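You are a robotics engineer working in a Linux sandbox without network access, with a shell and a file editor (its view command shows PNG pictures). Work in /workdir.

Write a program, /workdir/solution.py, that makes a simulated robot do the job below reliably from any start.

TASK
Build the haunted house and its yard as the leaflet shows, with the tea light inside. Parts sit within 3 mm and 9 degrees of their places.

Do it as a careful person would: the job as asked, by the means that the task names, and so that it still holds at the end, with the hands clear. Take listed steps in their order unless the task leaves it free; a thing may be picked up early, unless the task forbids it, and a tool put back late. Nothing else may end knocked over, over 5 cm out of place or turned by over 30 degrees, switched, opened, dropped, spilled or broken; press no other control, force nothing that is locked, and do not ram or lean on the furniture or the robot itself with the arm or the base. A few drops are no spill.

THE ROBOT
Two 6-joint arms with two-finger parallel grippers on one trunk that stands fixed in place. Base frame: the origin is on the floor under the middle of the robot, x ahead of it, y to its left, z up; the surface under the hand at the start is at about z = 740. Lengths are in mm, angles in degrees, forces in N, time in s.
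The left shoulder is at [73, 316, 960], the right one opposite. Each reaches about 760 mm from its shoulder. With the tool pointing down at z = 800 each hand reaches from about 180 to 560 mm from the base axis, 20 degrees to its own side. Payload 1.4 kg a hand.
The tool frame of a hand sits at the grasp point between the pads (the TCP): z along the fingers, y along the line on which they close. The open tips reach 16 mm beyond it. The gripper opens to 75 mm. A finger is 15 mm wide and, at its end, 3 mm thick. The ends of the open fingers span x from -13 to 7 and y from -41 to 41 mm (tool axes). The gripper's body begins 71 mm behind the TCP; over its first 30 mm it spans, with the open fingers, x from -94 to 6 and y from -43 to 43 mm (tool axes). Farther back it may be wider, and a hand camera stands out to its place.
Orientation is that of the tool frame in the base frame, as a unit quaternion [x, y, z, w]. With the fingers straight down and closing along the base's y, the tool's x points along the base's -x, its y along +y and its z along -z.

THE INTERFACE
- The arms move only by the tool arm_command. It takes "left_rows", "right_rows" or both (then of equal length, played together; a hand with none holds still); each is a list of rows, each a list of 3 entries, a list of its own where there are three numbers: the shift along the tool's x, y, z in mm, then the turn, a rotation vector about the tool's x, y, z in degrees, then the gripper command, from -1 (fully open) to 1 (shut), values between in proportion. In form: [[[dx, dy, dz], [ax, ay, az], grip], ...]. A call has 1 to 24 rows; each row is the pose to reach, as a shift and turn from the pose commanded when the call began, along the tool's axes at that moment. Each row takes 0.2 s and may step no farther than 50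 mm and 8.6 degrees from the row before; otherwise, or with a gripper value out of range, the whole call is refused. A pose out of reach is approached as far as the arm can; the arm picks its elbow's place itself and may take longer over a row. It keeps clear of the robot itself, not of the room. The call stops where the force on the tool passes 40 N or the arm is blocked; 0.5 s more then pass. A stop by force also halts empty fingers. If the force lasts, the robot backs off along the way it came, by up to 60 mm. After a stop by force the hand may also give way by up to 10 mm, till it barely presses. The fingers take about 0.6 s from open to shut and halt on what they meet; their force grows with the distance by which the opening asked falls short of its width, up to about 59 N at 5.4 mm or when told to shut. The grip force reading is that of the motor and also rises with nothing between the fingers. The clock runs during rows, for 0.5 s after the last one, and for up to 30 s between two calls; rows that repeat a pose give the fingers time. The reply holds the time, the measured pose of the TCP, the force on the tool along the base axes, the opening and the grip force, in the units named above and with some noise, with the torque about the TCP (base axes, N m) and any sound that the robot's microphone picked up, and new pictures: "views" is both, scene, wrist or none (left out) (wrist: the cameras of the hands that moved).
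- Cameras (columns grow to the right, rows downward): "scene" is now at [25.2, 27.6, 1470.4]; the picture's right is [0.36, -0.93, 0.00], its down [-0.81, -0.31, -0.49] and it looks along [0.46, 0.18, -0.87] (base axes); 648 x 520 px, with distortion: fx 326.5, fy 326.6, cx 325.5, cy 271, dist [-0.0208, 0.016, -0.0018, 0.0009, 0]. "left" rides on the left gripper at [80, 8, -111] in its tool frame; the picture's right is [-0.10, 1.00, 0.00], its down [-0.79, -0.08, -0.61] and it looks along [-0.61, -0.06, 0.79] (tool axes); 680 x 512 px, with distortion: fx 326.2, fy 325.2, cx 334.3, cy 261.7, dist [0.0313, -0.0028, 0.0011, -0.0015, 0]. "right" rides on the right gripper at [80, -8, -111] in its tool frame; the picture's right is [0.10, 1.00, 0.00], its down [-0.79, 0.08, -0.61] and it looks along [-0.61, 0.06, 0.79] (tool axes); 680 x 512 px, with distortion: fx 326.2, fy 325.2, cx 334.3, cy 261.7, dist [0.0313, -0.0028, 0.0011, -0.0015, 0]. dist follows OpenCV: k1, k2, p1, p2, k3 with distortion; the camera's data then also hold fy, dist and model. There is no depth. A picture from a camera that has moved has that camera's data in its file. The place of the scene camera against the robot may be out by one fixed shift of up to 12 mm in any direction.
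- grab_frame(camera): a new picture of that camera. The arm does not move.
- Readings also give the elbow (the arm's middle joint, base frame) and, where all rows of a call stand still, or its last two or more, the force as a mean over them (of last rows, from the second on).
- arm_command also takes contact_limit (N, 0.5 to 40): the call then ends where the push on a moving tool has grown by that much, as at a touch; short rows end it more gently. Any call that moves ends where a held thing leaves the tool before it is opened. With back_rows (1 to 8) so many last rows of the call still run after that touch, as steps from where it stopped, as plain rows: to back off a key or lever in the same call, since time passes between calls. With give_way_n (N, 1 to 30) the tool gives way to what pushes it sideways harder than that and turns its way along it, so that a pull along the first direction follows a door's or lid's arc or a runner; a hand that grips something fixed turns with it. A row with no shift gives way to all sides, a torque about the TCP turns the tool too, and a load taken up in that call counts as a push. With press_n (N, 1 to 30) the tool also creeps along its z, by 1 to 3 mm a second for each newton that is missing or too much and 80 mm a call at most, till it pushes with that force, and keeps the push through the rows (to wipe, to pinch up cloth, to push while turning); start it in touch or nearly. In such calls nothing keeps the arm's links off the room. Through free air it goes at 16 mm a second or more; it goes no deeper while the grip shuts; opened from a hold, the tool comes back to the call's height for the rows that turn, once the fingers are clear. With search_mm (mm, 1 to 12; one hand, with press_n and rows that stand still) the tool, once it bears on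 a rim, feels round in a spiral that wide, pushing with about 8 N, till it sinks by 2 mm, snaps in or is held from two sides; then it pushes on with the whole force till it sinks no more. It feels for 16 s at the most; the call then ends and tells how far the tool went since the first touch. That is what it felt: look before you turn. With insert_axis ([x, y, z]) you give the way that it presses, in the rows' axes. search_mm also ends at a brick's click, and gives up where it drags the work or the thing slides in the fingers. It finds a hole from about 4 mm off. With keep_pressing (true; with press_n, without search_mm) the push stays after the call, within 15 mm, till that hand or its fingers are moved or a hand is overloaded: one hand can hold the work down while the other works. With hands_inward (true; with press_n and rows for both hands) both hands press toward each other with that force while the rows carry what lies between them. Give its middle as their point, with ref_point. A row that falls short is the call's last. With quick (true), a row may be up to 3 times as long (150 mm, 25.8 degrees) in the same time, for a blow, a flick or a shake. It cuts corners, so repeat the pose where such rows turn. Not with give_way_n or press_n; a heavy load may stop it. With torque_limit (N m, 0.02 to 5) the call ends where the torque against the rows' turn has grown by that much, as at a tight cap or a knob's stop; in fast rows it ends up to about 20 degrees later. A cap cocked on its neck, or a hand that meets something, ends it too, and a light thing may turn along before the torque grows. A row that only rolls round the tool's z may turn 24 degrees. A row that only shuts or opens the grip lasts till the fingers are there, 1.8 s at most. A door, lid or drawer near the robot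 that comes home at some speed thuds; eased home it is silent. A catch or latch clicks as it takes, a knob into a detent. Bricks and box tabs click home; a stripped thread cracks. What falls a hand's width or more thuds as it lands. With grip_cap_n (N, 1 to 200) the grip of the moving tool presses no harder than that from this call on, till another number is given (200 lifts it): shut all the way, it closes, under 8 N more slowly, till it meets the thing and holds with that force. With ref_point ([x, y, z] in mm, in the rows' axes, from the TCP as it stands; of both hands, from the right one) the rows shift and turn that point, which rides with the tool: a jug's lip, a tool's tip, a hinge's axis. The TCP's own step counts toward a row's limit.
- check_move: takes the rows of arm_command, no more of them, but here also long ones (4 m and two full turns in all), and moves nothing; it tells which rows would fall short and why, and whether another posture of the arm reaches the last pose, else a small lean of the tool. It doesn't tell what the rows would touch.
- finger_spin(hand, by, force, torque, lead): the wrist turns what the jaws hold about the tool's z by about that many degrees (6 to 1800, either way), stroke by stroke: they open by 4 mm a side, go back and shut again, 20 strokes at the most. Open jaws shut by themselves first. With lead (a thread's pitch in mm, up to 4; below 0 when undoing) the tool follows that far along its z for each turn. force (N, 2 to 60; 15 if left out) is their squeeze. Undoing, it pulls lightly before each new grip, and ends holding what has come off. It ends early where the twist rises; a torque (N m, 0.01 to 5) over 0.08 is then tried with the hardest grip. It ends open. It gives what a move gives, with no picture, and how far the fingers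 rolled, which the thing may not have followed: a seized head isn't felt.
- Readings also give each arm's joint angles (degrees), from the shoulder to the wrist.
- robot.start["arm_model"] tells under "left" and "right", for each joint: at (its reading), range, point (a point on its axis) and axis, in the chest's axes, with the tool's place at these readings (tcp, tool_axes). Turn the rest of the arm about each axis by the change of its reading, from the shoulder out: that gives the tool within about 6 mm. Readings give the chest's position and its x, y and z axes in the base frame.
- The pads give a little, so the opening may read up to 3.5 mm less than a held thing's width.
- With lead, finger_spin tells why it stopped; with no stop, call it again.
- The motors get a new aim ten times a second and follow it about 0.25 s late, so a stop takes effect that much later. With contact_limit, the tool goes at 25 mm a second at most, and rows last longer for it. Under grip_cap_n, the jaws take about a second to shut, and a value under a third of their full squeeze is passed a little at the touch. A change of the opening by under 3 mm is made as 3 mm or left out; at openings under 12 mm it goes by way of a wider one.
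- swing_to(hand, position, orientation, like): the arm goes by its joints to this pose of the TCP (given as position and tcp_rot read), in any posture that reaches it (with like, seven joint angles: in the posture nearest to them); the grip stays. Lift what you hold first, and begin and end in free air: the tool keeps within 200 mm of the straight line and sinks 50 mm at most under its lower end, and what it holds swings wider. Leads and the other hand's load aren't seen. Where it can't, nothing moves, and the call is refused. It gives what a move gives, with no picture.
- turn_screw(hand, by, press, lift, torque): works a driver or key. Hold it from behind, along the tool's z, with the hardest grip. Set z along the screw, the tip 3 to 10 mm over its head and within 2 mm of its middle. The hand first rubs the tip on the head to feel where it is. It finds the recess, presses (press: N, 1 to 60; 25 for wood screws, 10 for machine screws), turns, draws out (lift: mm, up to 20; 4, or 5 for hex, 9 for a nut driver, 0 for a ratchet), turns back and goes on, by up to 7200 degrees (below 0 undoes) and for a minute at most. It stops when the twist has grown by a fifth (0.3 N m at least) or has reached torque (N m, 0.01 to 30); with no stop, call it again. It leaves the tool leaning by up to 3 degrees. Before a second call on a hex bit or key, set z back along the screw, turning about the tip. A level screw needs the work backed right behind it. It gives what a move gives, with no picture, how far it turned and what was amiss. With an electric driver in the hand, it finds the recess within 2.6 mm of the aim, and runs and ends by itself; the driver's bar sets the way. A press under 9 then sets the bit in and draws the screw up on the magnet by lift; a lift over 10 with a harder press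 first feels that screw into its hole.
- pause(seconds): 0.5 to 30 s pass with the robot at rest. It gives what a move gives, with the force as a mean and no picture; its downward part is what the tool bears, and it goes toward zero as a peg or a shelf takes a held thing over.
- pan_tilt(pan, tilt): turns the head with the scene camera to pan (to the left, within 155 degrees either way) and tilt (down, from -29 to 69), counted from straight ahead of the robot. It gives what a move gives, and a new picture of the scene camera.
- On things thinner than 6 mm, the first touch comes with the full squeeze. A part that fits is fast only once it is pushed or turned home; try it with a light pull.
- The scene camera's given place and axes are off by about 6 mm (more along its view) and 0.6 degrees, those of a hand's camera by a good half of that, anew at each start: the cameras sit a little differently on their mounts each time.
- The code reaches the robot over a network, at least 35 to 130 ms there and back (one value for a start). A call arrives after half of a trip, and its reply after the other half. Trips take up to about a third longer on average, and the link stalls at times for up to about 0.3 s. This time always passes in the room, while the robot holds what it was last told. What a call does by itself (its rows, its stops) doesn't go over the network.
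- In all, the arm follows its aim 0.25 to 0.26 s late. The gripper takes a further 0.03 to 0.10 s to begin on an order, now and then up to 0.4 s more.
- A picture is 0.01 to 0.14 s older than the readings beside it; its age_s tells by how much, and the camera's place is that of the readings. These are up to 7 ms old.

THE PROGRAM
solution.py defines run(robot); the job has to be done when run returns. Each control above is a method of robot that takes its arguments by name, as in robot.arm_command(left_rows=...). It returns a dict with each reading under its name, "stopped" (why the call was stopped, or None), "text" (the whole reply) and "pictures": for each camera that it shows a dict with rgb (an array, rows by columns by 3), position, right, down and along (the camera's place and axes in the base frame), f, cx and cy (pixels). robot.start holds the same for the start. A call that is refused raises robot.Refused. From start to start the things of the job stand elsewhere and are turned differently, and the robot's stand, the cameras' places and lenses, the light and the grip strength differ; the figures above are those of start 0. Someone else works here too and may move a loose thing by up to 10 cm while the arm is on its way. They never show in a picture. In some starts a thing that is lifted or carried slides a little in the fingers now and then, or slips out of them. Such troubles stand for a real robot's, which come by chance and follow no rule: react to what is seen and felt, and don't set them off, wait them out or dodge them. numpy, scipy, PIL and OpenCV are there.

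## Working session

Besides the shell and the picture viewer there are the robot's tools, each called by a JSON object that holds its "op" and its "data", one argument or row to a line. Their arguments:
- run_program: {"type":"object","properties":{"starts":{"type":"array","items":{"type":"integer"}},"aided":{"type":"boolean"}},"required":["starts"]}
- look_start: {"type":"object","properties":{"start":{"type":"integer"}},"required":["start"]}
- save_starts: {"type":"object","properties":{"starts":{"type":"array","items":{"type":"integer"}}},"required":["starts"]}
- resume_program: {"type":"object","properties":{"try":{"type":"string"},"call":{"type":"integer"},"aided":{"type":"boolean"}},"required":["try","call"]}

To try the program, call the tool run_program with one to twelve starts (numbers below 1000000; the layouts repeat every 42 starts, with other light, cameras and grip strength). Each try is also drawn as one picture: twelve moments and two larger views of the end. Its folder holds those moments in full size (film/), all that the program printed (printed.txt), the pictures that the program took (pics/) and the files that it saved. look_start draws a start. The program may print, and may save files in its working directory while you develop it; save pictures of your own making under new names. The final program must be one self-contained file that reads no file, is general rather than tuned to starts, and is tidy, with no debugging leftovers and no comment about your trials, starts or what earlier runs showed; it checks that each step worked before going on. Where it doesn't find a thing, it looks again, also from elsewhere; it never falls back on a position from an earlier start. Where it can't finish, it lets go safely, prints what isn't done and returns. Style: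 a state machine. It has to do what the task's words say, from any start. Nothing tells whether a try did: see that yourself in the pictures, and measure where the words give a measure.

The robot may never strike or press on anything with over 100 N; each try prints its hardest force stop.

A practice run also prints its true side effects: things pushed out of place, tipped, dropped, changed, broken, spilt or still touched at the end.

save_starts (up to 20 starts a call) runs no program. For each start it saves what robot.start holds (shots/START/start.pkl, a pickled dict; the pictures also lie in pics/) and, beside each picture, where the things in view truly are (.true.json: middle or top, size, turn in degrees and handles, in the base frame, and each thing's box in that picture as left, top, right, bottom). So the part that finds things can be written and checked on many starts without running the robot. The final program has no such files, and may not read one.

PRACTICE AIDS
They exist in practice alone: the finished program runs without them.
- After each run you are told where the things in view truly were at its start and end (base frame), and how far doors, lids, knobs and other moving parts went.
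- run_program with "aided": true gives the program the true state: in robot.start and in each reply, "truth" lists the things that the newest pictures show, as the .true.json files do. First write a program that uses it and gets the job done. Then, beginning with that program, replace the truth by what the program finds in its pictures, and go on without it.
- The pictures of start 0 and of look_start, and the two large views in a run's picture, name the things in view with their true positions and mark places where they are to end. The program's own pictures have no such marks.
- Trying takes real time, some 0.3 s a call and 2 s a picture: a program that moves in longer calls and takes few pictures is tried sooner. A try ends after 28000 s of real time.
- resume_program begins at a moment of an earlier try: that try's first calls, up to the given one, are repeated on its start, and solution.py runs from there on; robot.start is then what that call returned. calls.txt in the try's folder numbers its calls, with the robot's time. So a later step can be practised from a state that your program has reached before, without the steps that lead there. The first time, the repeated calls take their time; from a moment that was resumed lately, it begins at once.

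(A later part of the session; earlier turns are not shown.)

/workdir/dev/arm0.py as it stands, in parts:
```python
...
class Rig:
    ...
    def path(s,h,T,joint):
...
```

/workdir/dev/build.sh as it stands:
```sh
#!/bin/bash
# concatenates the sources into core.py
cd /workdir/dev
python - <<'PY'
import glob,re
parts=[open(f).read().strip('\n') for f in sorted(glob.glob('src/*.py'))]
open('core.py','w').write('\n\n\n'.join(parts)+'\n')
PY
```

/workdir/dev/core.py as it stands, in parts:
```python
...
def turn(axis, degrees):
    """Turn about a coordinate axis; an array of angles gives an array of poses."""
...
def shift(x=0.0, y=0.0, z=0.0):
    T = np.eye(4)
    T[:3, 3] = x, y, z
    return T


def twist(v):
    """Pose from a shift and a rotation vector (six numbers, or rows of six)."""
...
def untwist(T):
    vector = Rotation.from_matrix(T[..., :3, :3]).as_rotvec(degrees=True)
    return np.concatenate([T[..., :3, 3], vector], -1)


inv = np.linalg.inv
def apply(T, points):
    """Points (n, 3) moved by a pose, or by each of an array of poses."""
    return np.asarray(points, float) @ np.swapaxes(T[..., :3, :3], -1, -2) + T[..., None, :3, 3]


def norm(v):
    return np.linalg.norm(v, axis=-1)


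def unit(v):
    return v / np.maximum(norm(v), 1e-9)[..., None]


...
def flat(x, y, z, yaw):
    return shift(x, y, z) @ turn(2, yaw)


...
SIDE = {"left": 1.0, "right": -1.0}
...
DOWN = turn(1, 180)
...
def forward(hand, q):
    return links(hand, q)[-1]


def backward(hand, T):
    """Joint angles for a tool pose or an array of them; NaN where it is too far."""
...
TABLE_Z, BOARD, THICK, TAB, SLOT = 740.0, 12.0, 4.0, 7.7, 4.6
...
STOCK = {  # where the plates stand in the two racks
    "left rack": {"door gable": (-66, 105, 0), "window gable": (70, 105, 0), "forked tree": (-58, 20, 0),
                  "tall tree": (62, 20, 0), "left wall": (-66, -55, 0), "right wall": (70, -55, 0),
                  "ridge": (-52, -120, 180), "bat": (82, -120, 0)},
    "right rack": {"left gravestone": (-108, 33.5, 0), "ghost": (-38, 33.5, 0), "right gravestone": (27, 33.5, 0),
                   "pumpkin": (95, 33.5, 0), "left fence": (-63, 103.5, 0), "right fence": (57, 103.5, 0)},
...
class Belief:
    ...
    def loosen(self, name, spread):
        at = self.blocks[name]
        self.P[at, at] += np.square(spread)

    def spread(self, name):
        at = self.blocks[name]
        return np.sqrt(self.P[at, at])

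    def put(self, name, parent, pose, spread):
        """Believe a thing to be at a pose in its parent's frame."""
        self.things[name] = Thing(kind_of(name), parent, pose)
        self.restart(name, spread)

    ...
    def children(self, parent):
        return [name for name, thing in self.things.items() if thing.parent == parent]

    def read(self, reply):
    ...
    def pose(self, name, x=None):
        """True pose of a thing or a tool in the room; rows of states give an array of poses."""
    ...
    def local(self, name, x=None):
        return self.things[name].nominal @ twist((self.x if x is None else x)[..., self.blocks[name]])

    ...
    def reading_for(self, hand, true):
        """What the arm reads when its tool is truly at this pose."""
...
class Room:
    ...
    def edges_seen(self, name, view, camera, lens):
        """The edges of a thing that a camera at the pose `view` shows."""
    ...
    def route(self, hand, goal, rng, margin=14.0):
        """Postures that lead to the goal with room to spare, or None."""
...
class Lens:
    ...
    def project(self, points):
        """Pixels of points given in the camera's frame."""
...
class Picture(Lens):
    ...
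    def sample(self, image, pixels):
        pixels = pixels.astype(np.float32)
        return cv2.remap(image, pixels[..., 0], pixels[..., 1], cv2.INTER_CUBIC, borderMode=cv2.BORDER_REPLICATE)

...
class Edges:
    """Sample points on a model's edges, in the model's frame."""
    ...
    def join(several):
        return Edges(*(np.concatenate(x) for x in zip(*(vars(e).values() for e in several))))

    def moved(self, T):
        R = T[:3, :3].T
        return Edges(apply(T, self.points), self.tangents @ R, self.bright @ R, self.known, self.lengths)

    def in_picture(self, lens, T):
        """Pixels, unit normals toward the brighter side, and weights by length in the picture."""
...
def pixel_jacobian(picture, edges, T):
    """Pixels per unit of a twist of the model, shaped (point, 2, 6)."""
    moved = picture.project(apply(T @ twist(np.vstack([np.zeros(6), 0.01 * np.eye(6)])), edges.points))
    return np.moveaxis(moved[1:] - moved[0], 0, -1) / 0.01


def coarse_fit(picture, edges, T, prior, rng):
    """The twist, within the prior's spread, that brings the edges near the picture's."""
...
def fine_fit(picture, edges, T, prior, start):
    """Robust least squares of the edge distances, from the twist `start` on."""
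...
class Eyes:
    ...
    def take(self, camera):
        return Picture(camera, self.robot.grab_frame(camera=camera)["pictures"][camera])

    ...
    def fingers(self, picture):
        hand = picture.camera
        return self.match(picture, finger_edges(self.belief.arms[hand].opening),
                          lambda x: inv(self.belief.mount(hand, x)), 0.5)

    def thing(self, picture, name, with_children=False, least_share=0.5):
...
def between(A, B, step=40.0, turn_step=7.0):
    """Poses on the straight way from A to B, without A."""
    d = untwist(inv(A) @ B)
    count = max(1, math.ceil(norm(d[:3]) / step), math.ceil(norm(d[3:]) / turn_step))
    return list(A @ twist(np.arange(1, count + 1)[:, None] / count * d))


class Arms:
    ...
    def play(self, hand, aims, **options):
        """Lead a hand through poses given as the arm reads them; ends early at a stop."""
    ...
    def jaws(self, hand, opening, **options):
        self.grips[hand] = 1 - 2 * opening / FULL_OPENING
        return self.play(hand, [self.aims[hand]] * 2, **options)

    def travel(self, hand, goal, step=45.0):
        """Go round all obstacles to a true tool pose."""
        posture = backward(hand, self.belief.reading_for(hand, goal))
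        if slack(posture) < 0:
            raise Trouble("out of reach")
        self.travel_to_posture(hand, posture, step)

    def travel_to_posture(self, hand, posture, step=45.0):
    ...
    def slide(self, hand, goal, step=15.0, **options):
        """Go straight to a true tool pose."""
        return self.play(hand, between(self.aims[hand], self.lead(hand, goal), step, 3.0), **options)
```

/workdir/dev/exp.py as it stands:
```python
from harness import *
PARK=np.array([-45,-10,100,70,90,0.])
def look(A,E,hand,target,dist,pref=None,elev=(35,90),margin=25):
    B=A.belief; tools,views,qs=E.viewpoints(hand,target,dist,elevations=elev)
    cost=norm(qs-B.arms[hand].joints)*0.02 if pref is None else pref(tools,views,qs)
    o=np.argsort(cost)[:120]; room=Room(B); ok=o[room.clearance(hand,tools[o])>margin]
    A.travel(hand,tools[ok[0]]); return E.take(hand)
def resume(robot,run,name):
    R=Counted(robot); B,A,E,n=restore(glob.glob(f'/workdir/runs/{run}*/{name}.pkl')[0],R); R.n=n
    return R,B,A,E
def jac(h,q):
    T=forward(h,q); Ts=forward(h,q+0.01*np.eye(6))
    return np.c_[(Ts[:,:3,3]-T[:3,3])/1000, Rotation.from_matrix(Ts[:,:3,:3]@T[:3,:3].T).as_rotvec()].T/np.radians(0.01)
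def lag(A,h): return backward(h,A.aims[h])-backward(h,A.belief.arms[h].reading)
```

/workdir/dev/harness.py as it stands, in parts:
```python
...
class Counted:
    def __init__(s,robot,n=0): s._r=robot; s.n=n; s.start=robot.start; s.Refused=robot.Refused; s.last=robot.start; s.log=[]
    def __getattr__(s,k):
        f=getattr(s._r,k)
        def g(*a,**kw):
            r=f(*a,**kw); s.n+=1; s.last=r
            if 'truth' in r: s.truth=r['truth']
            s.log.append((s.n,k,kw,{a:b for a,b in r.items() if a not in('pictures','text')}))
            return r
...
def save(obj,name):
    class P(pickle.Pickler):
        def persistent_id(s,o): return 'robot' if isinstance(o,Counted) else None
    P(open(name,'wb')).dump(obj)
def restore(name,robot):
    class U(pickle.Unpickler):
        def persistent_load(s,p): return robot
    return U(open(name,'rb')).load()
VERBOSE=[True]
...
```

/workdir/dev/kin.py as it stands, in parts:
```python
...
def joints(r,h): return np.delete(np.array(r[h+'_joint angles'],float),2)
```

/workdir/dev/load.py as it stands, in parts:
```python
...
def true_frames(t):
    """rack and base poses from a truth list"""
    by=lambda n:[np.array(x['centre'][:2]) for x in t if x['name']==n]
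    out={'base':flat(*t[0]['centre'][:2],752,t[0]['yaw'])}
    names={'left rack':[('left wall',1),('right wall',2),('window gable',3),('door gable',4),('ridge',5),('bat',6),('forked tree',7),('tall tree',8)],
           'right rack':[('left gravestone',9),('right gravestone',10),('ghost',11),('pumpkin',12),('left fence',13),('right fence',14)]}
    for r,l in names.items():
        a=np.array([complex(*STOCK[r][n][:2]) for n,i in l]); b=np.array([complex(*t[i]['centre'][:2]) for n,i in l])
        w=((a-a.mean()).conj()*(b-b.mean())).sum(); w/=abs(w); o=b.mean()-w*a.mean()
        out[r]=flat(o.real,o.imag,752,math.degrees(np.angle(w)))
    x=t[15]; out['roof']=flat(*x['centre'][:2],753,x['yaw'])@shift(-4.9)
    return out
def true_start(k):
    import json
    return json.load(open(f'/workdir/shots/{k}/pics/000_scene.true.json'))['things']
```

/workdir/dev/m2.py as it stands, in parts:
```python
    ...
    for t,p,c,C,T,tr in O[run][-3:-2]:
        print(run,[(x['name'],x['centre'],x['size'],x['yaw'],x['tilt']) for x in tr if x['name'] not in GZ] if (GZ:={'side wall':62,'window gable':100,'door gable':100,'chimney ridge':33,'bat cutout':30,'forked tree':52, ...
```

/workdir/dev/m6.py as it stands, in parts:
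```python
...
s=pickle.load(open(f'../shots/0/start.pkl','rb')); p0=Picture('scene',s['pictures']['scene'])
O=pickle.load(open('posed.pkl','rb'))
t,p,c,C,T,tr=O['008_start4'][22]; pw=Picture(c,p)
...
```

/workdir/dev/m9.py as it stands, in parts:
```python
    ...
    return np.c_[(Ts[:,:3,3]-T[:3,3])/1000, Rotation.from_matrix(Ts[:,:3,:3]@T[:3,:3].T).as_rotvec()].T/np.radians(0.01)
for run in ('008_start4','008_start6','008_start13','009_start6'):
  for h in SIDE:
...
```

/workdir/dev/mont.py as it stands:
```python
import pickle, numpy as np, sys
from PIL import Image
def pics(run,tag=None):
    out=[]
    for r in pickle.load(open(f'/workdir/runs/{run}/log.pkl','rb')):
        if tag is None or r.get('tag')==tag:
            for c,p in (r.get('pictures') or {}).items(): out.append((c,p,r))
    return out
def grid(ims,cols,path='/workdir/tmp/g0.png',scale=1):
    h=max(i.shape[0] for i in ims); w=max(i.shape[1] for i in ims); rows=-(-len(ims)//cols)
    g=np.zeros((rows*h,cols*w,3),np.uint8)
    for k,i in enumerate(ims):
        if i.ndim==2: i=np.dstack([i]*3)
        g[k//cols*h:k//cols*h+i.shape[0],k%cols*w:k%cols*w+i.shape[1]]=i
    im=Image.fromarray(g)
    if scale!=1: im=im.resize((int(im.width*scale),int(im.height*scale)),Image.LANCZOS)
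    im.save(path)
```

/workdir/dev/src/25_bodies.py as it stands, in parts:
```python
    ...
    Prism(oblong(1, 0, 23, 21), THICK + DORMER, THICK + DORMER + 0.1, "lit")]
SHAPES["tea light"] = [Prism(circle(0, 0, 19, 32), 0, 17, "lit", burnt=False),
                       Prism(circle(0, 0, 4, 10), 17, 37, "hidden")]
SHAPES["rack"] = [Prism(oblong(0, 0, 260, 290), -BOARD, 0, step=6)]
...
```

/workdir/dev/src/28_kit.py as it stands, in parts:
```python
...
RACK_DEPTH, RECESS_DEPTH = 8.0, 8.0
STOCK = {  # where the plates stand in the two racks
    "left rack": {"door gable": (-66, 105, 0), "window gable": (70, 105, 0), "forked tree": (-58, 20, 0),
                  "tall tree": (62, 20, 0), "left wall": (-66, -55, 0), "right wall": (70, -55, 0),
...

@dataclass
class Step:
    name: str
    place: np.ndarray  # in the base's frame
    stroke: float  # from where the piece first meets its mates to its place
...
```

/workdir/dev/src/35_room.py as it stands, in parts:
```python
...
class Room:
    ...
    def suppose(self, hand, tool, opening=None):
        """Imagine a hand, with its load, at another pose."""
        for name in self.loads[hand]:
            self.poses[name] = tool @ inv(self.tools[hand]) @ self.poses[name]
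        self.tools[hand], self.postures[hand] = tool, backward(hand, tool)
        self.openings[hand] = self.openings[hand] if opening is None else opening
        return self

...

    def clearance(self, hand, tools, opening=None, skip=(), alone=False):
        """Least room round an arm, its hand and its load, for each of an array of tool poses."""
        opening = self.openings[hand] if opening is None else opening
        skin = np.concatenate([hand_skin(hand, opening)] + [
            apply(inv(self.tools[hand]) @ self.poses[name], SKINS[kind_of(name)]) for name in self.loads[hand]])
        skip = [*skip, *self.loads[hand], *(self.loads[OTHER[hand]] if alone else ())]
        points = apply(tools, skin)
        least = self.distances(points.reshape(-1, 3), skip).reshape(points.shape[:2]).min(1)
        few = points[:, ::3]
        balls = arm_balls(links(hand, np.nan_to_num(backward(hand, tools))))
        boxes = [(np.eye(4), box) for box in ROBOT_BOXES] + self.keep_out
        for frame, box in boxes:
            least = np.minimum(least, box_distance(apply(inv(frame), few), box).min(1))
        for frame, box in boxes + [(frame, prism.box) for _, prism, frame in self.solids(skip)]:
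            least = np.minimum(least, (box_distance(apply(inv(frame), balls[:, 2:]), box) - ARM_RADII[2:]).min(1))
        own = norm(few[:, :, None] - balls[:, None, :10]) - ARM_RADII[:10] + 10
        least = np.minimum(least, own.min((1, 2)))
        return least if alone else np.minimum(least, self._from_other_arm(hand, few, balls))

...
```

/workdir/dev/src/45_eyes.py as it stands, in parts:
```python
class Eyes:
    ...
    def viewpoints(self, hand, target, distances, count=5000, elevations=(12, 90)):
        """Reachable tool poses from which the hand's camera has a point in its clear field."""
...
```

View /workdir/tmp/g0.png

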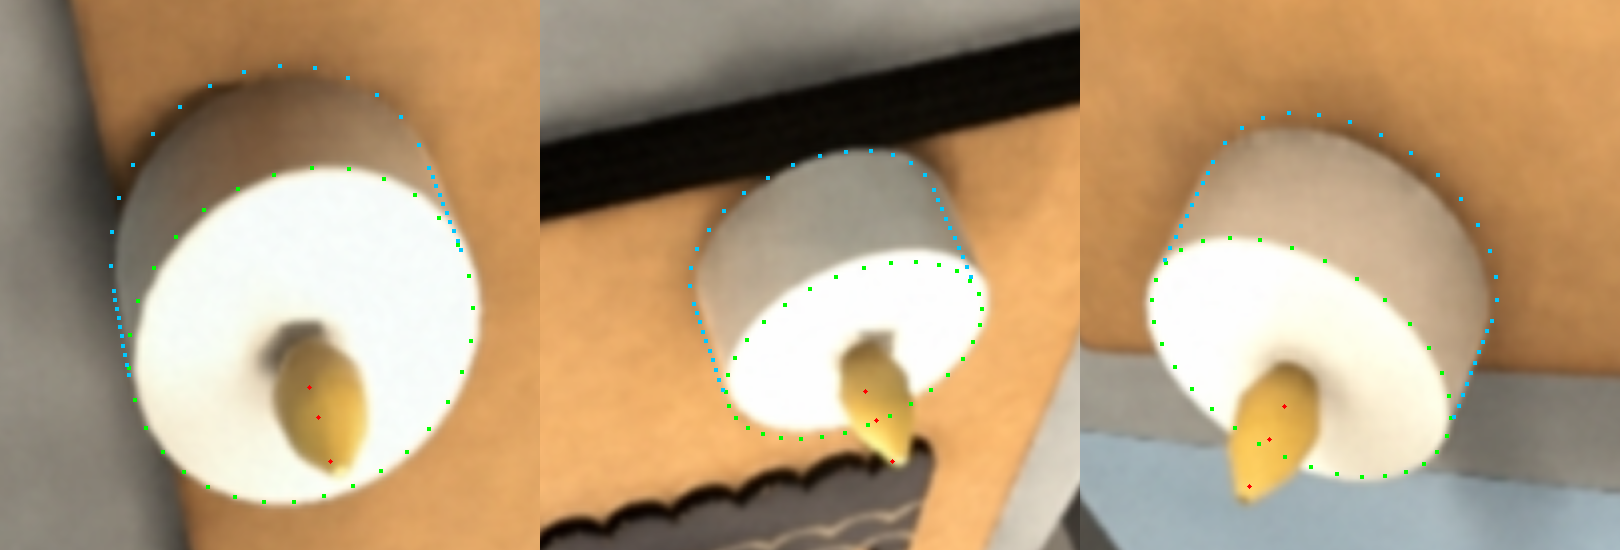

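```bash
cd /workdir/dev; sed -i 's/Prism(circle(0, 0, 19, 32), 0, 17, "lit", burnt=False)/Prism(circle(0, 0, 19, 32), 0, 18, "lit", burnt=False)/; s/Prism(circle(0, 0, 4, 10), 17, 37, "hidden")/Prism(circle(0, 0, 4.5, 10), 18, 37, "hidden")/' src/25_bodies.py; ./build.sh; cat > m12.py <<'EOF'
from load import *
O=pickle.load(open('posed.pkl','rb')); rng=np.random.default_rng(0)
res={}
for run,k in (('008_start4',4),('008_start6',6),('008_start13',13)):
    F=true_frames(true_start(k))
    for i,(t,d,c,C,T,tr) in enumerate(O[run]):
        p=Picture(c,d); rack='left rack' if c=='left' else 'right rack'
        if not (t.startswith('over') or t=='roof'): continue
        B=Belief()
        for h in SIDE: B.arms[h].joints=np.array([-45,-10,100,70,90,0.]); B.arms[h].reading=forward(h,B.arms[h].joints)
        B.arms[c].reading=T; B.arms[c].joints=np.nan_to_num(backward(c,T))
        B.put(rack,None,F[rack],[1]*6)
        names={'side wall':'wall','chimney ridge':'ridge'}
        for n,(x,y,yaw) in STOCK[rack].items():
            P=F[rack]@flat(x,y,-8,yaw)
            if any(norm(np.array(a['centre'][:2])-P[:2,3])<8 and a['foot_top_z'][0]<746 for a in tr): B.put(n,rack,flat(x,y,-8,yaw),[1]*6)
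        room=Room(B)
        e=Edges.join([room.edges_seen(n,C,c,p).moved(B.local(n)) for n in B.children(rack)])
        if len(e)<150: continue
        T0=inv(C)@F[rack]; S=np.diag(np.square([3,3,1.,.15,.15,1.5]))
        f=fine_fit(p,e,T0,S,coarse_fit(p,e,T0,S,rng))
        if f.share<0.65: continue
        e=room.edges_seen(rack,C,c,p); e=e[e.points[:,2]>-1]
        for side,(ax,s) in {'L':(0,-1),'R':(0,1),'F':(1,-1),'B':(1,1)}.items():
            g=e[abs(e.points[:,ax]*s-(130,145)[ax])<0.1]
            if len(g)<10: continue
            offs=np.arange(-8,8.1,0.25); sc=[]
            for o in offs:
                a,b=(p.sample(p.rgb,p.project(apply(f.pose,g.points+np.eye(3)[ax]*s*(o+w)))[None])[0] for w in (-.5,.5))
                sc.append(np.median((a-b)@(1,0,-1)))
            res.setdefault((rack,side),[]).append(float(offs[np.argmax(sc)]))
for k,v in sorted(res.items()): print(k,np.median(v),v)
EOF
python m12.py
```

```text
('left rack', 'B') 0.0 [-0.25, 0.75, -0.75, 0.0, 2.25]
('left rack', 'F') 0.375 [0.5, 1.0, 0.25, 0.25]
('left rack', 'L') -1.875 [-1.5, -2.0, -2.25, -1.75]
('left rack', 'R') 1.75 [0.0, 1.75, 1.75, 1.5, 1.75, 1.75]
('right rack', 'B') 3.5 [3.0, 4.25, 2.5, 3.25, 3.5, 3.75, 4.75, 4.25, 3.5]
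('right rack', 'F') -2.625 [-1.25, -3.0, -3.5, -1.75, -1.5, -3.0, -2.25, -2.25, -3.0, -3.25]
('right rack', 'L') 3.25 [3.25, 3.0, 3.25, 3.0, 4.0, 3.25, 2.75, 3.25, 3.0, 4.25, 3.0, 3.25, 3.5, 5.25, 2.75]
('right rack', 'R') -0.25 [1.5, 1.75, -3.25, -2.0, -1.5, 1.0]
```

```bash
cd /workdir/dev; python - <<'EOF'
s=open('src/28_kit.py').read()
a=s.index('    "left rack": {'); b=s.index('}\n\n\n@dataclass')
s=s[:a]+'''    "left rack": {"door gable": (-68, 105, 0), "window gable": (68, 105, 0), "forked tree": (-60, 20, 0),
                  "tall tree": (60, 20, 0), "left wall": (-68, -55, 0), "right wall": (68, -55, 0),
                  "ridge": (-54.3, -120, 180), "bat": (80, -120, 0)},
    "right rack": {"left gravestone": (-105, 30, 0), "ghost": (-35, 30, 0), "right gravestone": (30, 30, 0),
                   "pumpkin": (98, 30, 0), "left fence": (-60, 100, 0), "right fence": (60, 100, 0)},
'''+s[b:]
open('src/28_kit.py','w').write(s)
EOF
./build.sh
cat >> exp.py <<'EOF'
def boot(robot,k=None):
    R=Counted(robot); B=Belief(); rng=np.random.default_rng(0); A=Arms(R,B,rng); E=Eyes(R,B,rng)
    F=true_frames(robot.start['truth'])
    for n in ('base','left rack','right rack'): B.put(n,None,F[n],[1,1,.1,.05,.05,.5])
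    for r in STOCK:
        for n,(x,y,yaw) in STOCK[r].items(): B.put(n,r,flat(x,y,-RACK_DEPTH,yaw),[.5,.2,.2,.5,.2,.2])
    for h in SIDE: A.travel_to_posture(h,PARK)
    for h in SIDE:
        for k in range(6):
            want=rng.uniform([-60,0,40,-30,40,-90],[60,70,130,80,140,90])
            p=look(A,E,h,F['base'][:3,3],(260,330),lambda t,v,q:norm((q-want)*(0,1,1,1,1,1)),(45,90))
            if k<2: E.fingers(p)
            E.thing(p,'base')
            for r in STOCK: E.thing(p,r,True)
        A.travel_to_posture(h,PARK)
    return R,B,A,E
def servo(A,h,goal,tol=0.5,n=6):
    for i in range(n):
        G=goal(); A.slide(h,G); e=untwist(inv(G)@A.belief.pose(h))
        if abs(e[1])<tol and norm(e[:3])<2*tol+.3: break
    return e
def pick(A,E,h,name,G,rack):
    B=A.belief; goal=lambda:B.pose(name)@G
    A.grips[h]=1-2*26/75
    A.travel(h,shift(z=55)@goal()); p=E.take(h); E.thing(p,rack,True); E.thing(p,name)
    A.slide(h,goal()); p=E.take(h); E.fingers(p); E.thing(p,rack,True); E.thing(p,name)
    print('at grasp',servo(A,h,goal))
    A.jaws(h,0); L=inv(B.pose(h))@B.pose(name); d=untwist(G@L); d[[1,3,5]]=0
    B.put(name,h,inv(G)@twist(d),[.7,.25,.7,.3,.7,.3]); print('width',B.arms[h].opening)
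    A.slide(h,shift(z=20)@B.pose(h),5); A.slide(h,shift(z=50)@B.pose(h))
EOF
cat > ../solution.py <<'EOF'
import sys; sys.path.insert(0,'/workdir/dev')
from exp import *
def run(robot):
    VERBOSE[0]=False; R,B,A,E=boot(robot); VERBOSE[0]=True
    save((B,A,E,R.n),'ck_cal.pkl'); print('cal',R.n)
    h='left'; name='right wall'; G=shift(z=62)@turn(2,0)@DOWN
    pick(A,E,h,name,G,'left rack')
    place=flat(-35,0,-TAB,0); place=flat(-77,42,-TAB,90)
    goal=lambda up:B.pose('base')@shift(z=up)@place@inv(B.local(name))
    A.travel(h,goal(20),30); A.slide(h,goal(14))
    p=E.take(h); E.thing(p,'base'); E.thing(p,name); E.fingers(p)
    n=(B.pose('base')@place)[:3,1]
    p=look(A,E,'right',(B.pose('base')@place)[:3,3]+(0,0,25),(170,210),lambda t,v,q:-abs(v[:,:3,2]@n)+abs(q[:,5])/300,(25,45))
    E.thing(p,'base'); E.thing(p,name)
    A.slide(h,goal(11)); p=E.take(h); E.thing(p,'base'); E.thing(p,name)
    print(untwist(G@B.local(name)))
    save((B,A,E,R.n),'ck_hover.pkl'); print('hover',R.n)
EOF
```

```text
(no output)
```

{"op": "run_program", "data": {
  "starts": [4],
  "aided": true
}}

```text
start 4: the program crashed; ended at 81 s after 39 calls; force stops 0; side effects: hh side is still touched; picture: runs/012_start4/film.png
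truly, at the start (base frame, mm): yard base middle [425.0, 60.0, 746.0], turned -90.0 degrees; side wall middle [318.0, 399.0, 783.0], turned -88.0 degrees; side wall middle [322.0, 263.0, 783.0], turned -88.0 degrees; window gable middle [481.0, 268.0, 805.0], turned -88.0 degrees; door gable middle [478.0, 404.0, 805.0], turned -88.0 degrees; chimney ridge middle [253.0, 384.0, 775.0], turned -88.0 degrees; bat cutout middle [257.0, 249.0, 765.0], turned -88.0 degrees; forked tree middle [393.0, 393.0, 800.0], turned -88.0 degrees; tall tree middle [396.0, 273.0, 805.0], turned -88.0 degrees; gravestone cutout middle [395.0, -101.0, 768.0], turned -87.0 degrees; gravestone cutout middle [402.0, -236.0, 768.0], turned -87.0 degrees; ghost cutout middle [399.0, -171.0, 777.0], turned -87.0 degrees; yard pumpkin middle [406.0, -304.0, 770.0], turned -87.0 degrees; picket fence middle [467.0, -143.0, 767.0], turned -87.0 degrees; picket fence middle [474.0, -262.0, 767.0], turned -87.0 degrees; roof board middle [242.0, -114.0, 763.0], turned -56.0 degrees
truly, at the end (base frame, mm): yard base middle [425.0, 60.0, 746.0], turned -90.0 degrees; side wall middle [318.0, 399.0, 783.0], turned -88.0 degrees; side wall middle [469.0, 137.0, 796.0], turned 0.0 degrees; window gable middle [481.0, 268.0, 805.0], turned -88.0 degrees; chimney ridge middle [253.0, 384.0, 775.0], turned -88.0 degrees; bat cutout middle [257.0, 249.0, 765.0], turned -88.0 degrees; tall tree middle [396.0, 273.0, 805.0], turned -88.0 degrees; gravestone cutout middle [395.0, -101.0, 768.0], turned -87.0 degrees; gravestone cutout middle [402.0, -236.0, 768.0], turned -87.0 degrees; ghost cutout middle [399.0, -171.0, 777.0], turned -87.0 degrees; yard pumpkin middle [406.0, -304.0, 770.0],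 turned -87.0 degrees; picket fence middle [467.0, -143.0, 767.0], turned -87.0 degrees; picket fence middle [474.0, -262.0, 767.0], turned -87.0 degrees; roof board middle [242.0, -114.0, 763.0], turned -56.0 degrees; roof board middle [301.0, -229.0, 763.0], turned -87.0 degrees; battery tea light middle [283.0, -326.0, 771.0], turned 163.0 degrees
cal 28
    [30 left] left rack: ok sh 0.79 am 743 su 5 d [-0.9 -0.3  0.9 -0.2  0.2  0.1]
    [30 left] right wall: ok sh 0.84 am 202 su 4 d [-0.2 -0.7 -0.1 -0.6  0.  -0. ]
    [32 left] fingers: ok sh 0.60 am 55 su 0 d [ 0.  0. -0.  0. -0.  0.]
    [32 left] left rack: ok sh 0.74 am 650 su 3 d [ 0.3 -0.3  0.3  0.1 -0.1  0.1]
    [32 left] right wall: ok sh 0.83 am 234 su 3 d [ 0.1 -0.  -0.2  0.2  0.2  0. ]
at grasp [-0.05 -0.48  0.17  0.15  0.02 -0.29]
width 3.1
    [39 left] base: ok sh 0.92 am 337 su 0 d [ 0.2 -0.1  0.   0.  -0.  -0. ]
    [39 left] right wall: ok sh 0.61 am 105 su 1 d [-0.1 -0.2 -0.1 -0.   0.3 -0.1]
    [39 left] fingers: NO sh 0.19 am 17 su 0 d [ 0.  -0.   0.1 -0.  -0.  -0. ]
Traceback (most recent call last):
  File "solution.py", line 13, in run
    p=look(A,E,'right',(B.pose('base')@place)[:3,3]+(0,0,25),(170,210),lambda t,v,q:-abs(v[:,:3,2]@n)+abs(q[:,5])/300,(25,45))
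  File "/workdir/dev/exp.py", line 7, in look
    A.travel(hand,tools[ok[0]]); return E.take(hand)
                        ~~^^^
IndexError: index 0 is out of bounds for axis 0 with size 0
```

```bash
cd /workdir/dev; cat >> src/45_eyes.py <<'EOF'

    def best_views(self, hand, target, names, distances, elevations=(12, 90), facing=None, room=None, margin=18):
        """Free tool poses that show the named things, the most telling first."""
        room = room or Room(self.belief)
        tools, views, postures = self.viewpoints(hand, target, distances, elevations=elevations)
        effort = norm((postures - room.postures[hand]) * (1, 1, 1, 0.5, 0.5, 0.3)) / 100
        aslant = 0 if facing is None else 1 - abs(unit(views[:, :3, 3] - target) @ facing)
        order = np.argsort(0.5 * effort + 2 * aslant + self.rng.uniform(0, 1, len(tools)))
        free = []
        for batch in np.array_split(order[:600], 12):
            if len(free) < 24 and len(batch):
                free += list(batch[room.clearance(hand, tools[batch], rough=True) > margin])
        rated = []
        for i in free[:24]:
            room.suppose(hand, tools[i])
            gain = sum(self.gain(room, name, views[i], hand) for name in names)
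            rated.append((gain - effort[i], i))
        return [tools[i] for _, i in sorted(rated, reverse=True)]

    def gain(self, room, name, view, camera):
        """How much a picture would tell about where a thing is."""
        lens, T = self.lenses[camera], inv(view) @ room.poses[name]
        edges = room.edges_seen(name, view, camera, lens)
        if len(edges) < 12:
            return -5.0
        _, normals, weights = edges.in_picture(lens, T)
        J = np.einsum("ni,nia->na", normals, pixel_jacobian(lens, edges, T))
        J *= np.maximum(self.belief.spread(name), [0.3] * 3 + [0.1] * 3)
        return np.linalg.slogdet(np.eye(6) + (J.T * weights) @ J / (0.35 + weights.sum() / 300))[1] / 2
EOF
python - <<'EOF'
s=open('src/35_room.py').read()
s=s.replace("skip=(), alone=False):","skip=(), alone=False, rough=False):")
s=s.replace("        points = apply(tools, skin)\n","        points = apply(tools, skin[::3] if rough else skin)\n")
s=s.replace("few = points[:, ::3]","few = points[:, ::1 if rough else 3]")
open('src/35_room.py','w').write(s)
EOF
./build.sh
cat > ../solution.py <<'EOF'
import sys; sys.path.insert(0,'/workdir/dev')
from exp import *
def run(robot):
    R,B,A,E=resume(robot,'012','ck_cal'); VERBOSE[0]=False
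    h='left'; name='right wall'; G=shift(z=62)@turn(2,0)@DOWN
    pick(A,E,h,name,G,'left rack'); VERBOSE[0]=True
    place=flat(-77,42,-TAB,90)
    goal=lambda up:B.pose('base')@shift(z=up)@place@inv(B.local(name))
    A.travel(h,goal(20),30); A.slide(h,goal(14))
    p=E.take(h); E.thing(p,'base'); E.thing(p,name)
    n=(B.pose('base')@place)[:3,1]; t=time.time()
    V=E.best_views('right',(B.pose('base')@place)[:3,3]+(0,0,25),[name,'base'],(150,230),facing=n); print(len(V),time.time()-t)
    A.travel('right',V[0]); print(time.time()-t); p=E.take('right')
    E.thing(p,'base'); E.thing(p,name)
    A.slide(h,goal(11)); p=E.take(h); E.thing(p,'base'); E.thing(p,name)
    print(untwist(G@B.local(name)))
    save((B,A,E,R.n),'ck_hover.pkl'); print('hover',R.n)
    state=lambda:untwist(inv(B.pose('base')@place)@B.pose(name)).round(1)
    for off in (0,1.5,-1.5):
        for i in range(3): A.slide(h,B.pose('base')@place@shift(0,off,TAB+1.5)@inv(B.local(name)))
        print('off',off,'before',state())
        r=A.play(h,[A.aims[h]]*3,press_n=8,search_mm=4)
        print(r['t'],{k:v for k,v in r.items() if not k.startswith(('left','right','chest','head','pic','text','truth'))},state(),r['left_contact_force'])
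        VERBOSE[0]=False
        A.aims[h]=B.arms[h].reading
        B.loosen('base',[1,1,0,0,0,.5]); B.loosen(name,[.5,0,.5,0,1,0])
        for c in ('right',h): p=E.take(c); E.thing(p,'base'); E.thing(p,name)
        print('  seen',state(),'base',B.pose('base')[:2,3],'inhand',untwist(G@B.local(name)).round(1))
        A.slide(h,shift(z=16)@B.pose(h),4)
        U=B.reading_for(h,goal(16))
        r=R.swing_to(hand=h,position=list(map(float,U[:3,3])),orientation=list(map(float,Rotation.from_matrix(U[:3,:3]).as_quat()))); B.read(r); A.aims[h]=U
        B.loosen('base',[1,1,0,0,0,.5]);  p=E.take(h); E.thing(p,'base'); E.thing(p,name)
EOF
```

```text
(no output)
```

{"op": "resume_program", "data": {
  "try": "012_start4",
  "call": 28
}}

```text
start 4: the program ran to its end; ended at 166 s after 43 calls; force stops 0; side effects: hh side is still touched; picture: runs/013_start4/film.png
truly, at the start (base frame, mm): yard base middle [425.0, 60.0, 746.0], turned -90.0 degrees; side wall middle [318.0, 399.0, 783.0], turned -88.0 degrees; side wall middle [322.0, 263.0, 783.0], turned -88.0 degrees; window gable middle [481.0, 268.0, 805.0], turned -88.0 degrees; door gable middle [478.0, 404.0, 805.0], turned -88.0 degrees; chimney ridge middle [253.0, 384.0, 775.0], turned -88.0 degrees; bat cutout middle [257.0, 249.0, 765.0], turned -88.0 degrees; forked tree middle [393.0, 393.0, 800.0], turned -88.0 degrees; tall tree middle [396.0, 273.0, 805.0], turned -88.0 degrees; gravestone cutout middle [395.0, -101.0, 768.0], turned -87.0 degrees; gravestone cutout middle [402.0, -236.0, 768.0], turned -87.0 degrees; ghost cutout middle [399.0, -171.0, 777.0], turned -87.0 degrees; yard pumpkin middle [406.0, -304.0, 770.0], turned -87.0 degrees; picket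 fence middle [467.0, -143.0, 767.0], turned -87.0 degrees; picket fence middle [474.0, -262.0, 767.0], turned -87.0 degrees; roof board middle [242.0, -114.0, 763.0], turned -56.0 degrees
truly, at the end (base frame, mm): yard base middle [425.0, 60.0, 746.0], turned -90.0 degrees; side wall middle [318.0, 399.0, 783.0], turned -88.0 degrees; side wall middle [466.0, 137.0, 798.0], turned 1.0 degrees; window gable middle [481.0, 268.0, 805.0], turned -88.0 degrees; door gable middle [478.0, 404.0, 805.0], turned -88.0 degrees; chimney ridge middle [253.0, 384.0, 775.0], turned -88.0 degrees; bat cutout middle [257.0, 249.0, 765.0], turned -88.0 degrees; forked tree middle [393.0, 393.0, 800.0], turned -88.0 degrees; tall tree middle [396.0, 273.0, 805.0], turned -88.0 degrees; gravestone cutout middle [395.0, -101.0, 768.0], turned -87.0 degrees; gravestone cutout middle [402.0, -236.0, 768.0], turned -87.0 degrees; ghost cutout middle [399.0, -171.0, 777.0], turned -87.0 degrees; yard pumpkin middle [406.0, -304.0, 770.0], turned -87.0 degrees; picket fence middle [474.0, -262.0, 767.0], turned -87.0 degrees; roof board middle [242.0, -114.0, 763.0], turned -56.0 degrees; roof board middle [301.0, -229.0, 763.0], turned -87.0 degrees
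at grasp [-0.4   0.04  0.35  0.03 -0.05  0.09]
width 3.1
    [40 left] base: ok sh 0.93 am 343 su 1 d [ 0.5 -0.4 -0.  -0.  -0.   0. ]
    [40 left] right wall: ok sh 0.68 am 118 su 3 d [ 1.1 -0.1 -0.   0.   0.2 -0.1]
2 0.6994969844818115
27.527568340301514
    [42 right] base: ok sh 0.93 am 423 su 10 d [ 1.7 -0.8 -0.1 -0.   0.  -0.1]
    [42 right] right wall: ok sh 0.88 am 232 su 8 d [-0.4 -0.2 -0.2 -0.  -0.2  0.2]
    [44 left] base: ok sh 0.92 am 337 su 5 d [-0.4 -0.3 -0.1 -0.   0.1  0. ]
    [44 left] right wall: ok sh 0.65 am 114 su 0 d [ 0.1 -0.  -0.   0.   0.  -0. ]
[ 1.1  -0.1   0.97  0.05  0.01 -0.07]
hover 44
off 0 before [-0.2 -0.2  8.2 -0.2 -0.1  0. ]
112.1 {'stopped': None, 't': 112.1, 'the left tool went since the first touch': [1.2, -1.1, -0.3], 'cut short': False} [ 4.7 -1.9 -0.6  0.5 -3.3  0. ] [-2.8, 3.3, 10.3]
  seen [ 1.7 -0.6  0.6  0.7 -0.4 -0. ] base [424.37  59.21] inhand [-2.1 -0.2  1.5  0.1  3.  -0.2]
off 1.5 before [-1.1  0.4  9.6 -0.   0.1 -0.2]
137.4 {'stopped': None, 't': 137.4, 'the left tool went since the first touch': [-0.2, 0.0, -0.3], 'cut short': False} [ 2.1 -2.6  6.5 -1.4 -1.4 -0.1] [-2.2, 0.4, 11.0]
  seen [ 1.  -2.   8.3 -1.4 -0.2  0.1] base [423.96  59.64] inhand [-3.1 -0.2  2.4  0.1  4.3 -0.2]
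off -1.5 before [-0.3 -2.5  9.5 -0.2  0.1  0.1]
162.2 {'stopped': None, 't': 162.2, 'the left tool went since the first touch': [-0.3, 0.0, 0.2], 'cut short': False} [ 0.8 -3.7  8.  -1.1 -1.   0.8] [-2.1, 1.1, 10.2]
  seen [ 0.7 -4.2  8.5 -1.3 -1.1  0.9] base [424.15  59.57] inhand [-3.6 -0.1  2.5  0.1  4.4 -0.2]
```

```bash
cd /workdir/dev; head -3 ../runs/013_start4/calls.txt; sed -n '12,17p;40,46p' ../runs/013_start4/calls.txt; wc -l ../runs/013_start4/calls.txt; cat > m13.py <<'EOF'
from exp import *
B,A,E,n=restore(glob.glob('/workdir/runs/013*/ck_hover.pkl')[0],None)
q=B.arms['right'].joints.copy(); print(q,B.arms['left'].joints)
B.arms['right'].joints=PARK; B.arms['right'].reading=forward('right',PARK)
import cProfile,pstats
cProfile.run("r=Room(B).route('right',q,np.random.default_rng(0))",'/tmp/p'); print(r); pstats.Stats('/tmp/p').sort_stats('cumtime').print_stats(12)
EOF
python m13.py | cut -c1-150 | tail -32
```

```text
1 2.7 s arm_command
2 5.9 s arm_command
3 9.6 s arm_command
12 22.4 s grab_frame
13 25.6 s arm_command
14 25.7 s grab_frame
15 29.5 s arm_command
16 34.9 s arm_command
17 35.0 s grab_frame
40 82.5 s grab_frame
41 88.9 s arm_command
42 89.0 s grab_frame
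43 90.4 s arm_command
44 90.5 s grab_frame
45 91.5 s arm_command
46 92.7 s arm_command
71 ../runs/013_start4/calls.txt
[ 36.1  34.6 115.3 -26.4  56.4 -44.3] [20.3 53.4 63.8 62.4 89.5 17.6]
[array([ 36.1,  34.6, 115.3, -26.4,  56.4, -44.3])]
Mon Dec 28 12:05:56 2026    /tmp/p

         18483 function calls (18346 primitive calls) in 0.228 seconds

   Ordered by: cumulative time
   List reduced from 237 to 12 due to restriction <12>

   ncalls  tottime  percall  cumtime  percall filename:lineno(function)
        1    0.000    0.000    0.228    0.228 {built-in method builtins.exec}
        1    0.000    0.000    0.228    0.228 <string>:1(<module>)
        1    0.000    0.000    0.218    0.218 /workdir/dev/core.py:725(route)
        4    0.009    0.002    0.205    0.051 /workdir/dev/core.py:668(clearance)
        1    0.000    0.000    0.196    0.196 /workdir/dev/core.py:760(lazy_search)
        1    0.000    0.000    0.194    0.194 /workdir/dev/core.py:732(free)
        1    0.000    0.000    0.189    0.189 {built-in method builtins.all}
        4    0.000    0.000    0.189    0.047 /workdir/dev/core.py:736(<genexpr>)
        4    0.013    0.003    0.092    0.023 /workdir/dev/core.py:687(_from_other_arm)
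      768    0.054    0.000    0.054    0.000 {method 'reduce' of 'numpy.ufunc' objects}
      181    0.001    0.000    0.048    0.000 /workdir/dev/core.py:59(norm)
        4    0.013    0.003    0.048    0.012 /workdir/dev/core.py:657(distances)
```

```bash
cd /workdir/dev; python - <<'EOF'
s=open('harness.py').read()
s=s.replace("r=f(*a,**kw); s.n+=1; s.last=r","t=time.time(); r=f(*a,**kw); s.n+=1; s.last=r; s.real.append((s.n,k,r.get('t'),time.time()-t))")
s=s.replace("s.log=[]\n","s.log=[]; s.real=[]\n")
open('harness.py','w').write(s)
EOF
ls -la --time-style=full-iso ../runs/013_start4/ | cut -c30- | head -30; ls -la --time-style=full-iso ../runs/012_start4/ | cut -c30- | head -30; nproc; uptime
cat > ../solution.py <<'EOF'
import sys; sys.path.insert(0,'/workdir/dev')
from exp import *
def run(robot):
    R,B,A,E=resume(robot,'013','ck_hover'); VERBOSE[0]=False
    h='left'; name='right wall'; G=shift(z=62)@turn(2,0)@DOWN
    place=flat(-77,42,-TAB,90)
    tool=lambda T:B.pose('base')@place@T@inv(B.local(name))
    state=lambda:untwist(inv(B.pose('base')@place)@B.pose(name)).round(1)
    for off,yaw,tilt in ((0,0,0),(0.8,0,0),(-0.8,0,0),(0.8,1.2,4),(-1.5,-1.2,4)):
        up=19*math.sin(math.radians(tilt))
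        P=lambda z,y=0:shift(0,off+y,TAB+z+up)@turn(2,yaw)@turn(1,tilt)
        for z in (4,1.5,1.5): A.slide(h,tool(P(z)))
        print('off',off,yaw,tilt,'before',state())
        A.slide(h,tool(P(-3)),1.5); a0=A.aims[h]; s=state(); print('  down',s)
        across=(B.pose('base')@place)[:3,1]
        for y in (2,-2,4,-4,6,-6,9,-9):
            if s[2]-up<TAB-1.8: break
            A.play(h,between(A.aims[h],shift(*across*y)@a0,1.5)); s=state(); print('  y',y,s)
        A.slide(h,tool(shift(z=-2)),1.5); print('  home',state())
        B.loosen('base',[1,1,0,0,0,.5]); B.loosen(name,[.5,0,.5,0,1,0])
        for c in ('right',): p=E.take(c); E.thing(p,'base'); E.thing(p,name)
        print('  seen',state(),'base',B.pose('base')[:2,3],'inhand',untwist(G@B.local(name)).round(1))
        A.slide(h,tool(shift(z=14)),4)
        B.loosen('base',[1,1,0,0,0,.5]);  p=E.take(h); E.thing(p,'base'); E.thing(p,name)
    last=robot.start['t']
    for n,k,t,real in R.real[:22]: print(n,k[:4],t,round(real,1),end=' | ')
    print('total real',sum(r[3] for r in R.real))
EOF
```

```text
4096 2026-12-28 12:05:10.912232884 +0000 .
4096 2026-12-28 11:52:55.476265912 +0000 ..
1538 1970-01-01 00:00:00.000000000 +0000 calls.txt
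8054 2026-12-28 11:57:52.320567623 +0000 ck_hover.pkl
4096 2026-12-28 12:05:10.900232885 +0000 film
9586 1970-01-01 00:00:00.000000000 +0000 film.png
3149 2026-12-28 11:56:18.616256789 +0000 fit_0030.jpg
3270 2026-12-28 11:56:26.432256438 +0000 fit_0032.jpg
5317 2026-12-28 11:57:14.312254288 +0000 fit_0040.jpg
4036 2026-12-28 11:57:44.488252932 +0000 fit_0042.jpg
2171 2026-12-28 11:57:52.316252581 +0000 fit_0044.jpg
3362 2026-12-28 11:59:45.728247488 +0000 fit_0049.jpg
1230 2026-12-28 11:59:50.292247283 +0000 fit_0050.jpg
3474 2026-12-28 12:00:08.188246479 +0000 fit_0053.jpg
4701 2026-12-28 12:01:51.756241828 +0000 fit_0058.jpg
9771 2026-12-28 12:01:56.340241622 +0000 fit_0059.jpg
3571 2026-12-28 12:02:13.032240872 +0000 fit_0062.jpg
2994 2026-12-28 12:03:48.036236606 +0000 fit_0067.jpg
4275 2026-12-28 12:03:51.812236436 +0000 fit_0068.jpg
2938 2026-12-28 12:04:06.340235784 +0000 fit_0071.jpg
4096 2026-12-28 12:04:05.898217504 +0000 pics
1570 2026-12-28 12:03:51.820236436 +0000 printed.txt
2002 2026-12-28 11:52:55.484297409 +0000 solution.py

4096 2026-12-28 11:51:46.492269010 +0000 .
4096 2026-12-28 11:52:55.476265912 +0000 ..
 830 1970-01-01 00:00:00.000000000 +0000 calls.txt
7992 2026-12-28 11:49:23.881512108 +0000 ck_cal.pkl
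4096 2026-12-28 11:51:46.472269011 +0000 film
7524 1970-01-01 00:00:00.000000000 +0000 film.png
2215 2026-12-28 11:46:27.984283314 +0000 fit_0004.jpg
4533 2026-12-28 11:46:40.640282745 +0000 fit_0006.jpg
5595 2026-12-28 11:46:51.456505151 +0000 fit_0008.jpg
7120 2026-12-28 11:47:02.516281763 +0000 fit_0010.jpg
8289 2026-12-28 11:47:14.168281239 +0000 fit_0012.jpg
8145 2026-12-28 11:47:25.156280746 +0000 fit_0014.jpg
1858 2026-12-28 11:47:55.196279397 +0000 fit_0017.jpg
7116 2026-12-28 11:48:12.324278628 +0000 fit_0019.jpg
2297 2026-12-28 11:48:27.268277957 +0000 fit_0021.jpg
8625 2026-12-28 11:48:42.312277281 +0000 fit_0023.jpg
8883 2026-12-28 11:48:51.168276883 +0000 fit_0025.jpg
6492 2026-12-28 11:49:07.124276167 +0000 fit_0027.jpg
1898 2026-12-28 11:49:41.872274606 +0000 fit_0030.jpg
1678 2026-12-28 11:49:49.748274253 +0000 fit_0032.jpg
5769 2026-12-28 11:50:37.060272128 +0000 fit_0039.jpg
4096 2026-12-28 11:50:36.432227292 +0000 pics
1312 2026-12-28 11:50:37.232272120 +0000 printed.txt
 899 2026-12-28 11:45:54.032078495 +0000 solution.py
2
 12:06:12 up  2:29,  0 users,  load average: 0.12, 0.05, 0.01
```

{"op": "resume_program", "data": {
  "try": "013_start4",
  "call": 44
}}

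```text
start 4: the program ran to its end; ended at 198 s after 72 calls; force stops 0; side effects: hh side is still touched; picture: runs/014_start4/film.png
truly, at the start (base frame, mm): yard base middle [425.0, 60.0, 746.0], turned -90.0 degrees; side wall middle [318.0, 399.0, 783.0], turned -88.0 degrees; side wall middle [322.0, 263.0, 783.0], turned -88.0 degrees; window gable middle [481.0, 268.0, 805.0], turned -88.0 degrees; door gable middle [478.0, 404.0, 805.0], turned -88.0 degrees; chimney ridge middle [253.0, 384.0, 775.0], turned -88.0 degrees; bat cutout middle [257.0, 249.0, 765.0], turned -88.0 degrees; forked tree middle [393.0, 393.0, 800.0], turned -88.0 degrees; tall tree middle [396.0, 273.0, 805.0], turned -88.0 degrees; gravestone cutout middle [395.0, -101.0, 768.0], turned -87.0 degrees; gravestone cutout middle [402.0, -236.0, 768.0], turned -87.0 degrees; ghost cutout middle [399.0, -171.0, 777.0], turned -87.0 degrees; yard pumpkin middle [406.0, -304.0, 770.0], turned -87.0 degrees; picket fence middle [467.0, -143.0, 767.0], turned -87.0 degrees; picket fence middle [474.0, -262.0, 767.0], turned -87.0 degrees; roof board middle [242.0, -114.0, 763.0], turned -56.0 degrees
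truly, at the end (base frame, mm): yard base middle [425.0, 60.0, 746.0], turned -90.0 degrees; side wall middle [318.0, 399.0, 783.0], turned -88.0 degrees; side wall middle [465.0, 138.0, 792.0], turned 0.0 degrees; window gable middle [481.0, 268.0, 805.0], turned -88.0 degrees; chimney ridge middle [253.0, 384.0, 775.0], turned -88.0 degrees; bat cutout middle [257.0, 249.0, 765.0], turned -88.0 degrees; forked tree middle [393.0, 393.0, 800.0], turned -88.0 degrees; tall tree middle [396.0, 273.0, 805.0], turned -88.0 degrees; gravestone cutout middle [395.0, -101.0, 768.0], turned -87.0 degrees; gravestone cutout middle [402.0, -236.0, 768.0], turned -87.0 degrees; ghost cutout middle [399.0, -171.0, 777.0], turned -87.0 degrees; yard pumpkin middle [406.0, -304.0, 770.0], turned -87.0 degrees; picket fence middle [474.0, -262.0, 767.0], turned -87.0 degrees; roof board middle [242.0, -114.0, 763.0], turned -56.0 degrees; roof board middle [301.0, -229.0, 763.0], turned -87.0 degrees; battery tea light middle [283.0, -326.0, 771.0], turned 163.0 degrees
.5]
  y 9 [ 0.6  2.1  8.  -1.  -0.4  0.4]
  y -9 [-0.1 -0.5  7.9  0.3  0.   0.5]
  home [ 0.3 -0.2  7.6  0.4 -0.2 -0. ]
  seen [ 0.2 -0.2  8.4  0.4 -0.3 -0.1] base [424.33  59.75] inhand [ 1.1 -0.1  1.4  0.1 -0.1 -0.1]
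off 0.8 0 0 before [ 0.   1.8  9.3  0.1  0.  -0.3]
  down [ 0.8  1.4  8.1  0.1 -0.2  0.1]
  y 2 [ 1.   1.   8.8 -0.  -0.3 -0. ]
  y -2 [ 1.1  0.8  8.5  0.1 -0.1  0.2]
  y 4 [ 1.2  1.   8.6 -0.  -0.2  0.2]
  y -4 [0.8 0.6 8.3 0.2 0.  0.3]
  y 6 [ 1.4  1.5  8.7 -0.1 -0.3  0.1]
  y -6 [ 1.2  0.2  8.5  0.4 -0.1  0.5]
  y 9 [ 1.9  2.5  8.7 -0.5 -0.4  0.2]
  y -9 [ 1.2 -1.1  8.4  0.8 -0.1  0.5]
  home [ 1.3 -0.7  8.3  0.3 -0.6 -0.3]
  seen [ 0.9 -1.   8.6  0.3 -0.6 -0.1] base [424.45  60.13] inhand [ 1.2 -0.1  1.9  0.1 -0.2 -0.1]
off -0.8 0 0 before [-1.2 -0.5  8.6  0.2  0.1  0.2]
  down [ 0.3 -1.   4.3 -0.   0.  -0.3]
  home [0.5 0.1 1.2 0.1 0.  0. ]
  seen [ 0.2 -0.8  0.8 -0.  -0.1  0.1] base [424.27  60.04] inhand [ 1.  -0.1  1.8  0.1 -0.2 -0.1]
off 0.8 1.2 4 before [-0.2  1.2 10.5  0.1  4.1  1.5]
  down [0.3 1.3 9.6 0.  4.  1.1]
  y 2 [ 0.6  1.7 10.  -0.1  3.8  1.1]
  y -2 [ 0.1  1.3  9.5 -0.   3.9  1.1]
  y 4 [0.3 2.  9.6 0.  3.9 0.9]
  y -4 [-0.2  0.9  9.8  0.1  4.1  1.1]
  y 6 [ 0.2  1.9  9.6 -0.2  3.8  0.8]
  y -6 [-0.3  0.4  9.5  0.1  4.2  1.2]
  y 9 [ 0.3  2.3  9.9 -0.7  3.8  0.6]
  y -9 [-0.  -0.1 10.   0.6  4.1  1.3]
  home [ 0.8  1.2  8.5  0.  -0.1 -0.1]
  seen [-0.5  0.7  8.2 -0.  -0.1  0. ] base [424.45  59.47] inhand [ 1.1 -0.1  1.4  0.1 -0.1 -0.1]
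off -1.5 -1.2 4 before [-0.7 -1.8 11.   0.1  4.1 -1.3]
  down [ 0.4 -1.9  9.6 -0.   3.9 -1.2]
  y 2 [ 0.2 -1.5  9.5 -0.2  3.6 -1.2]
  y -2 [-0.2 -1.9  9.3 -0.2  3.9 -1.1]
  y 4 [ 0.5 -1.1  9.4 -0.4  3.6 -1.1]
  y -4 [-0.1 -2.2  9.6 -0.2  4.  -0.8]
  y 6 [ 0.4 -0.7  9.3 -0.8  3.5 -1.1]
  y -6 [ 0.  -2.3  9.6 -0.1  4.2 -0.8]
  y 9 [ 0.6  0.6  9.5 -0.9  3.8 -1.2]
  y -9 [ 0.7 -2.  10.   0.5  4.1 -0.7]
  home [ 1.3 -1.   8.6 -0.5 -0.4 -0. ]
  seen [ 0.1 -2.   8.2 -0.6 -0.4  0.2] base [424.64  59.58] inhand [ 1.1 -0.1  1.3  0.1 -0.1 -0.1]
45 arm_ 91.4 3.7 | 46 arm_ 92.2 3.6 | 47 arm_ 93.0 3.7 | 48 arm_ 95.0 9.1 | 49 arm_ 96.0 5.3 | 50 arm_ 97.2 5.5 | 51 arm_ 98.6 6.6 | 52 arm_ 100.4 8.2 | 53 arm_ 102.4 9.8 | 54 arm_ 104.6 10.2 | 55 arm_ 107.2 12.1 | 56 arm_ 110.5 15.1 | 57 arm_ 112.7 9.9 | 58 grab None 1.8 | 59 arm_ 115.2 10.7 | 60 grab None 2.0 | 61 arm_ 116.5 5.2 | 62 arm_ 117.3 3.5 | 63 arm_ 118.1 3.4 | 64 arm_ 119.9 7.9 | 65 arm_ 120.9 4.7 | 66 arm_ 122.1 5.6 | total real 502.64182305336
```

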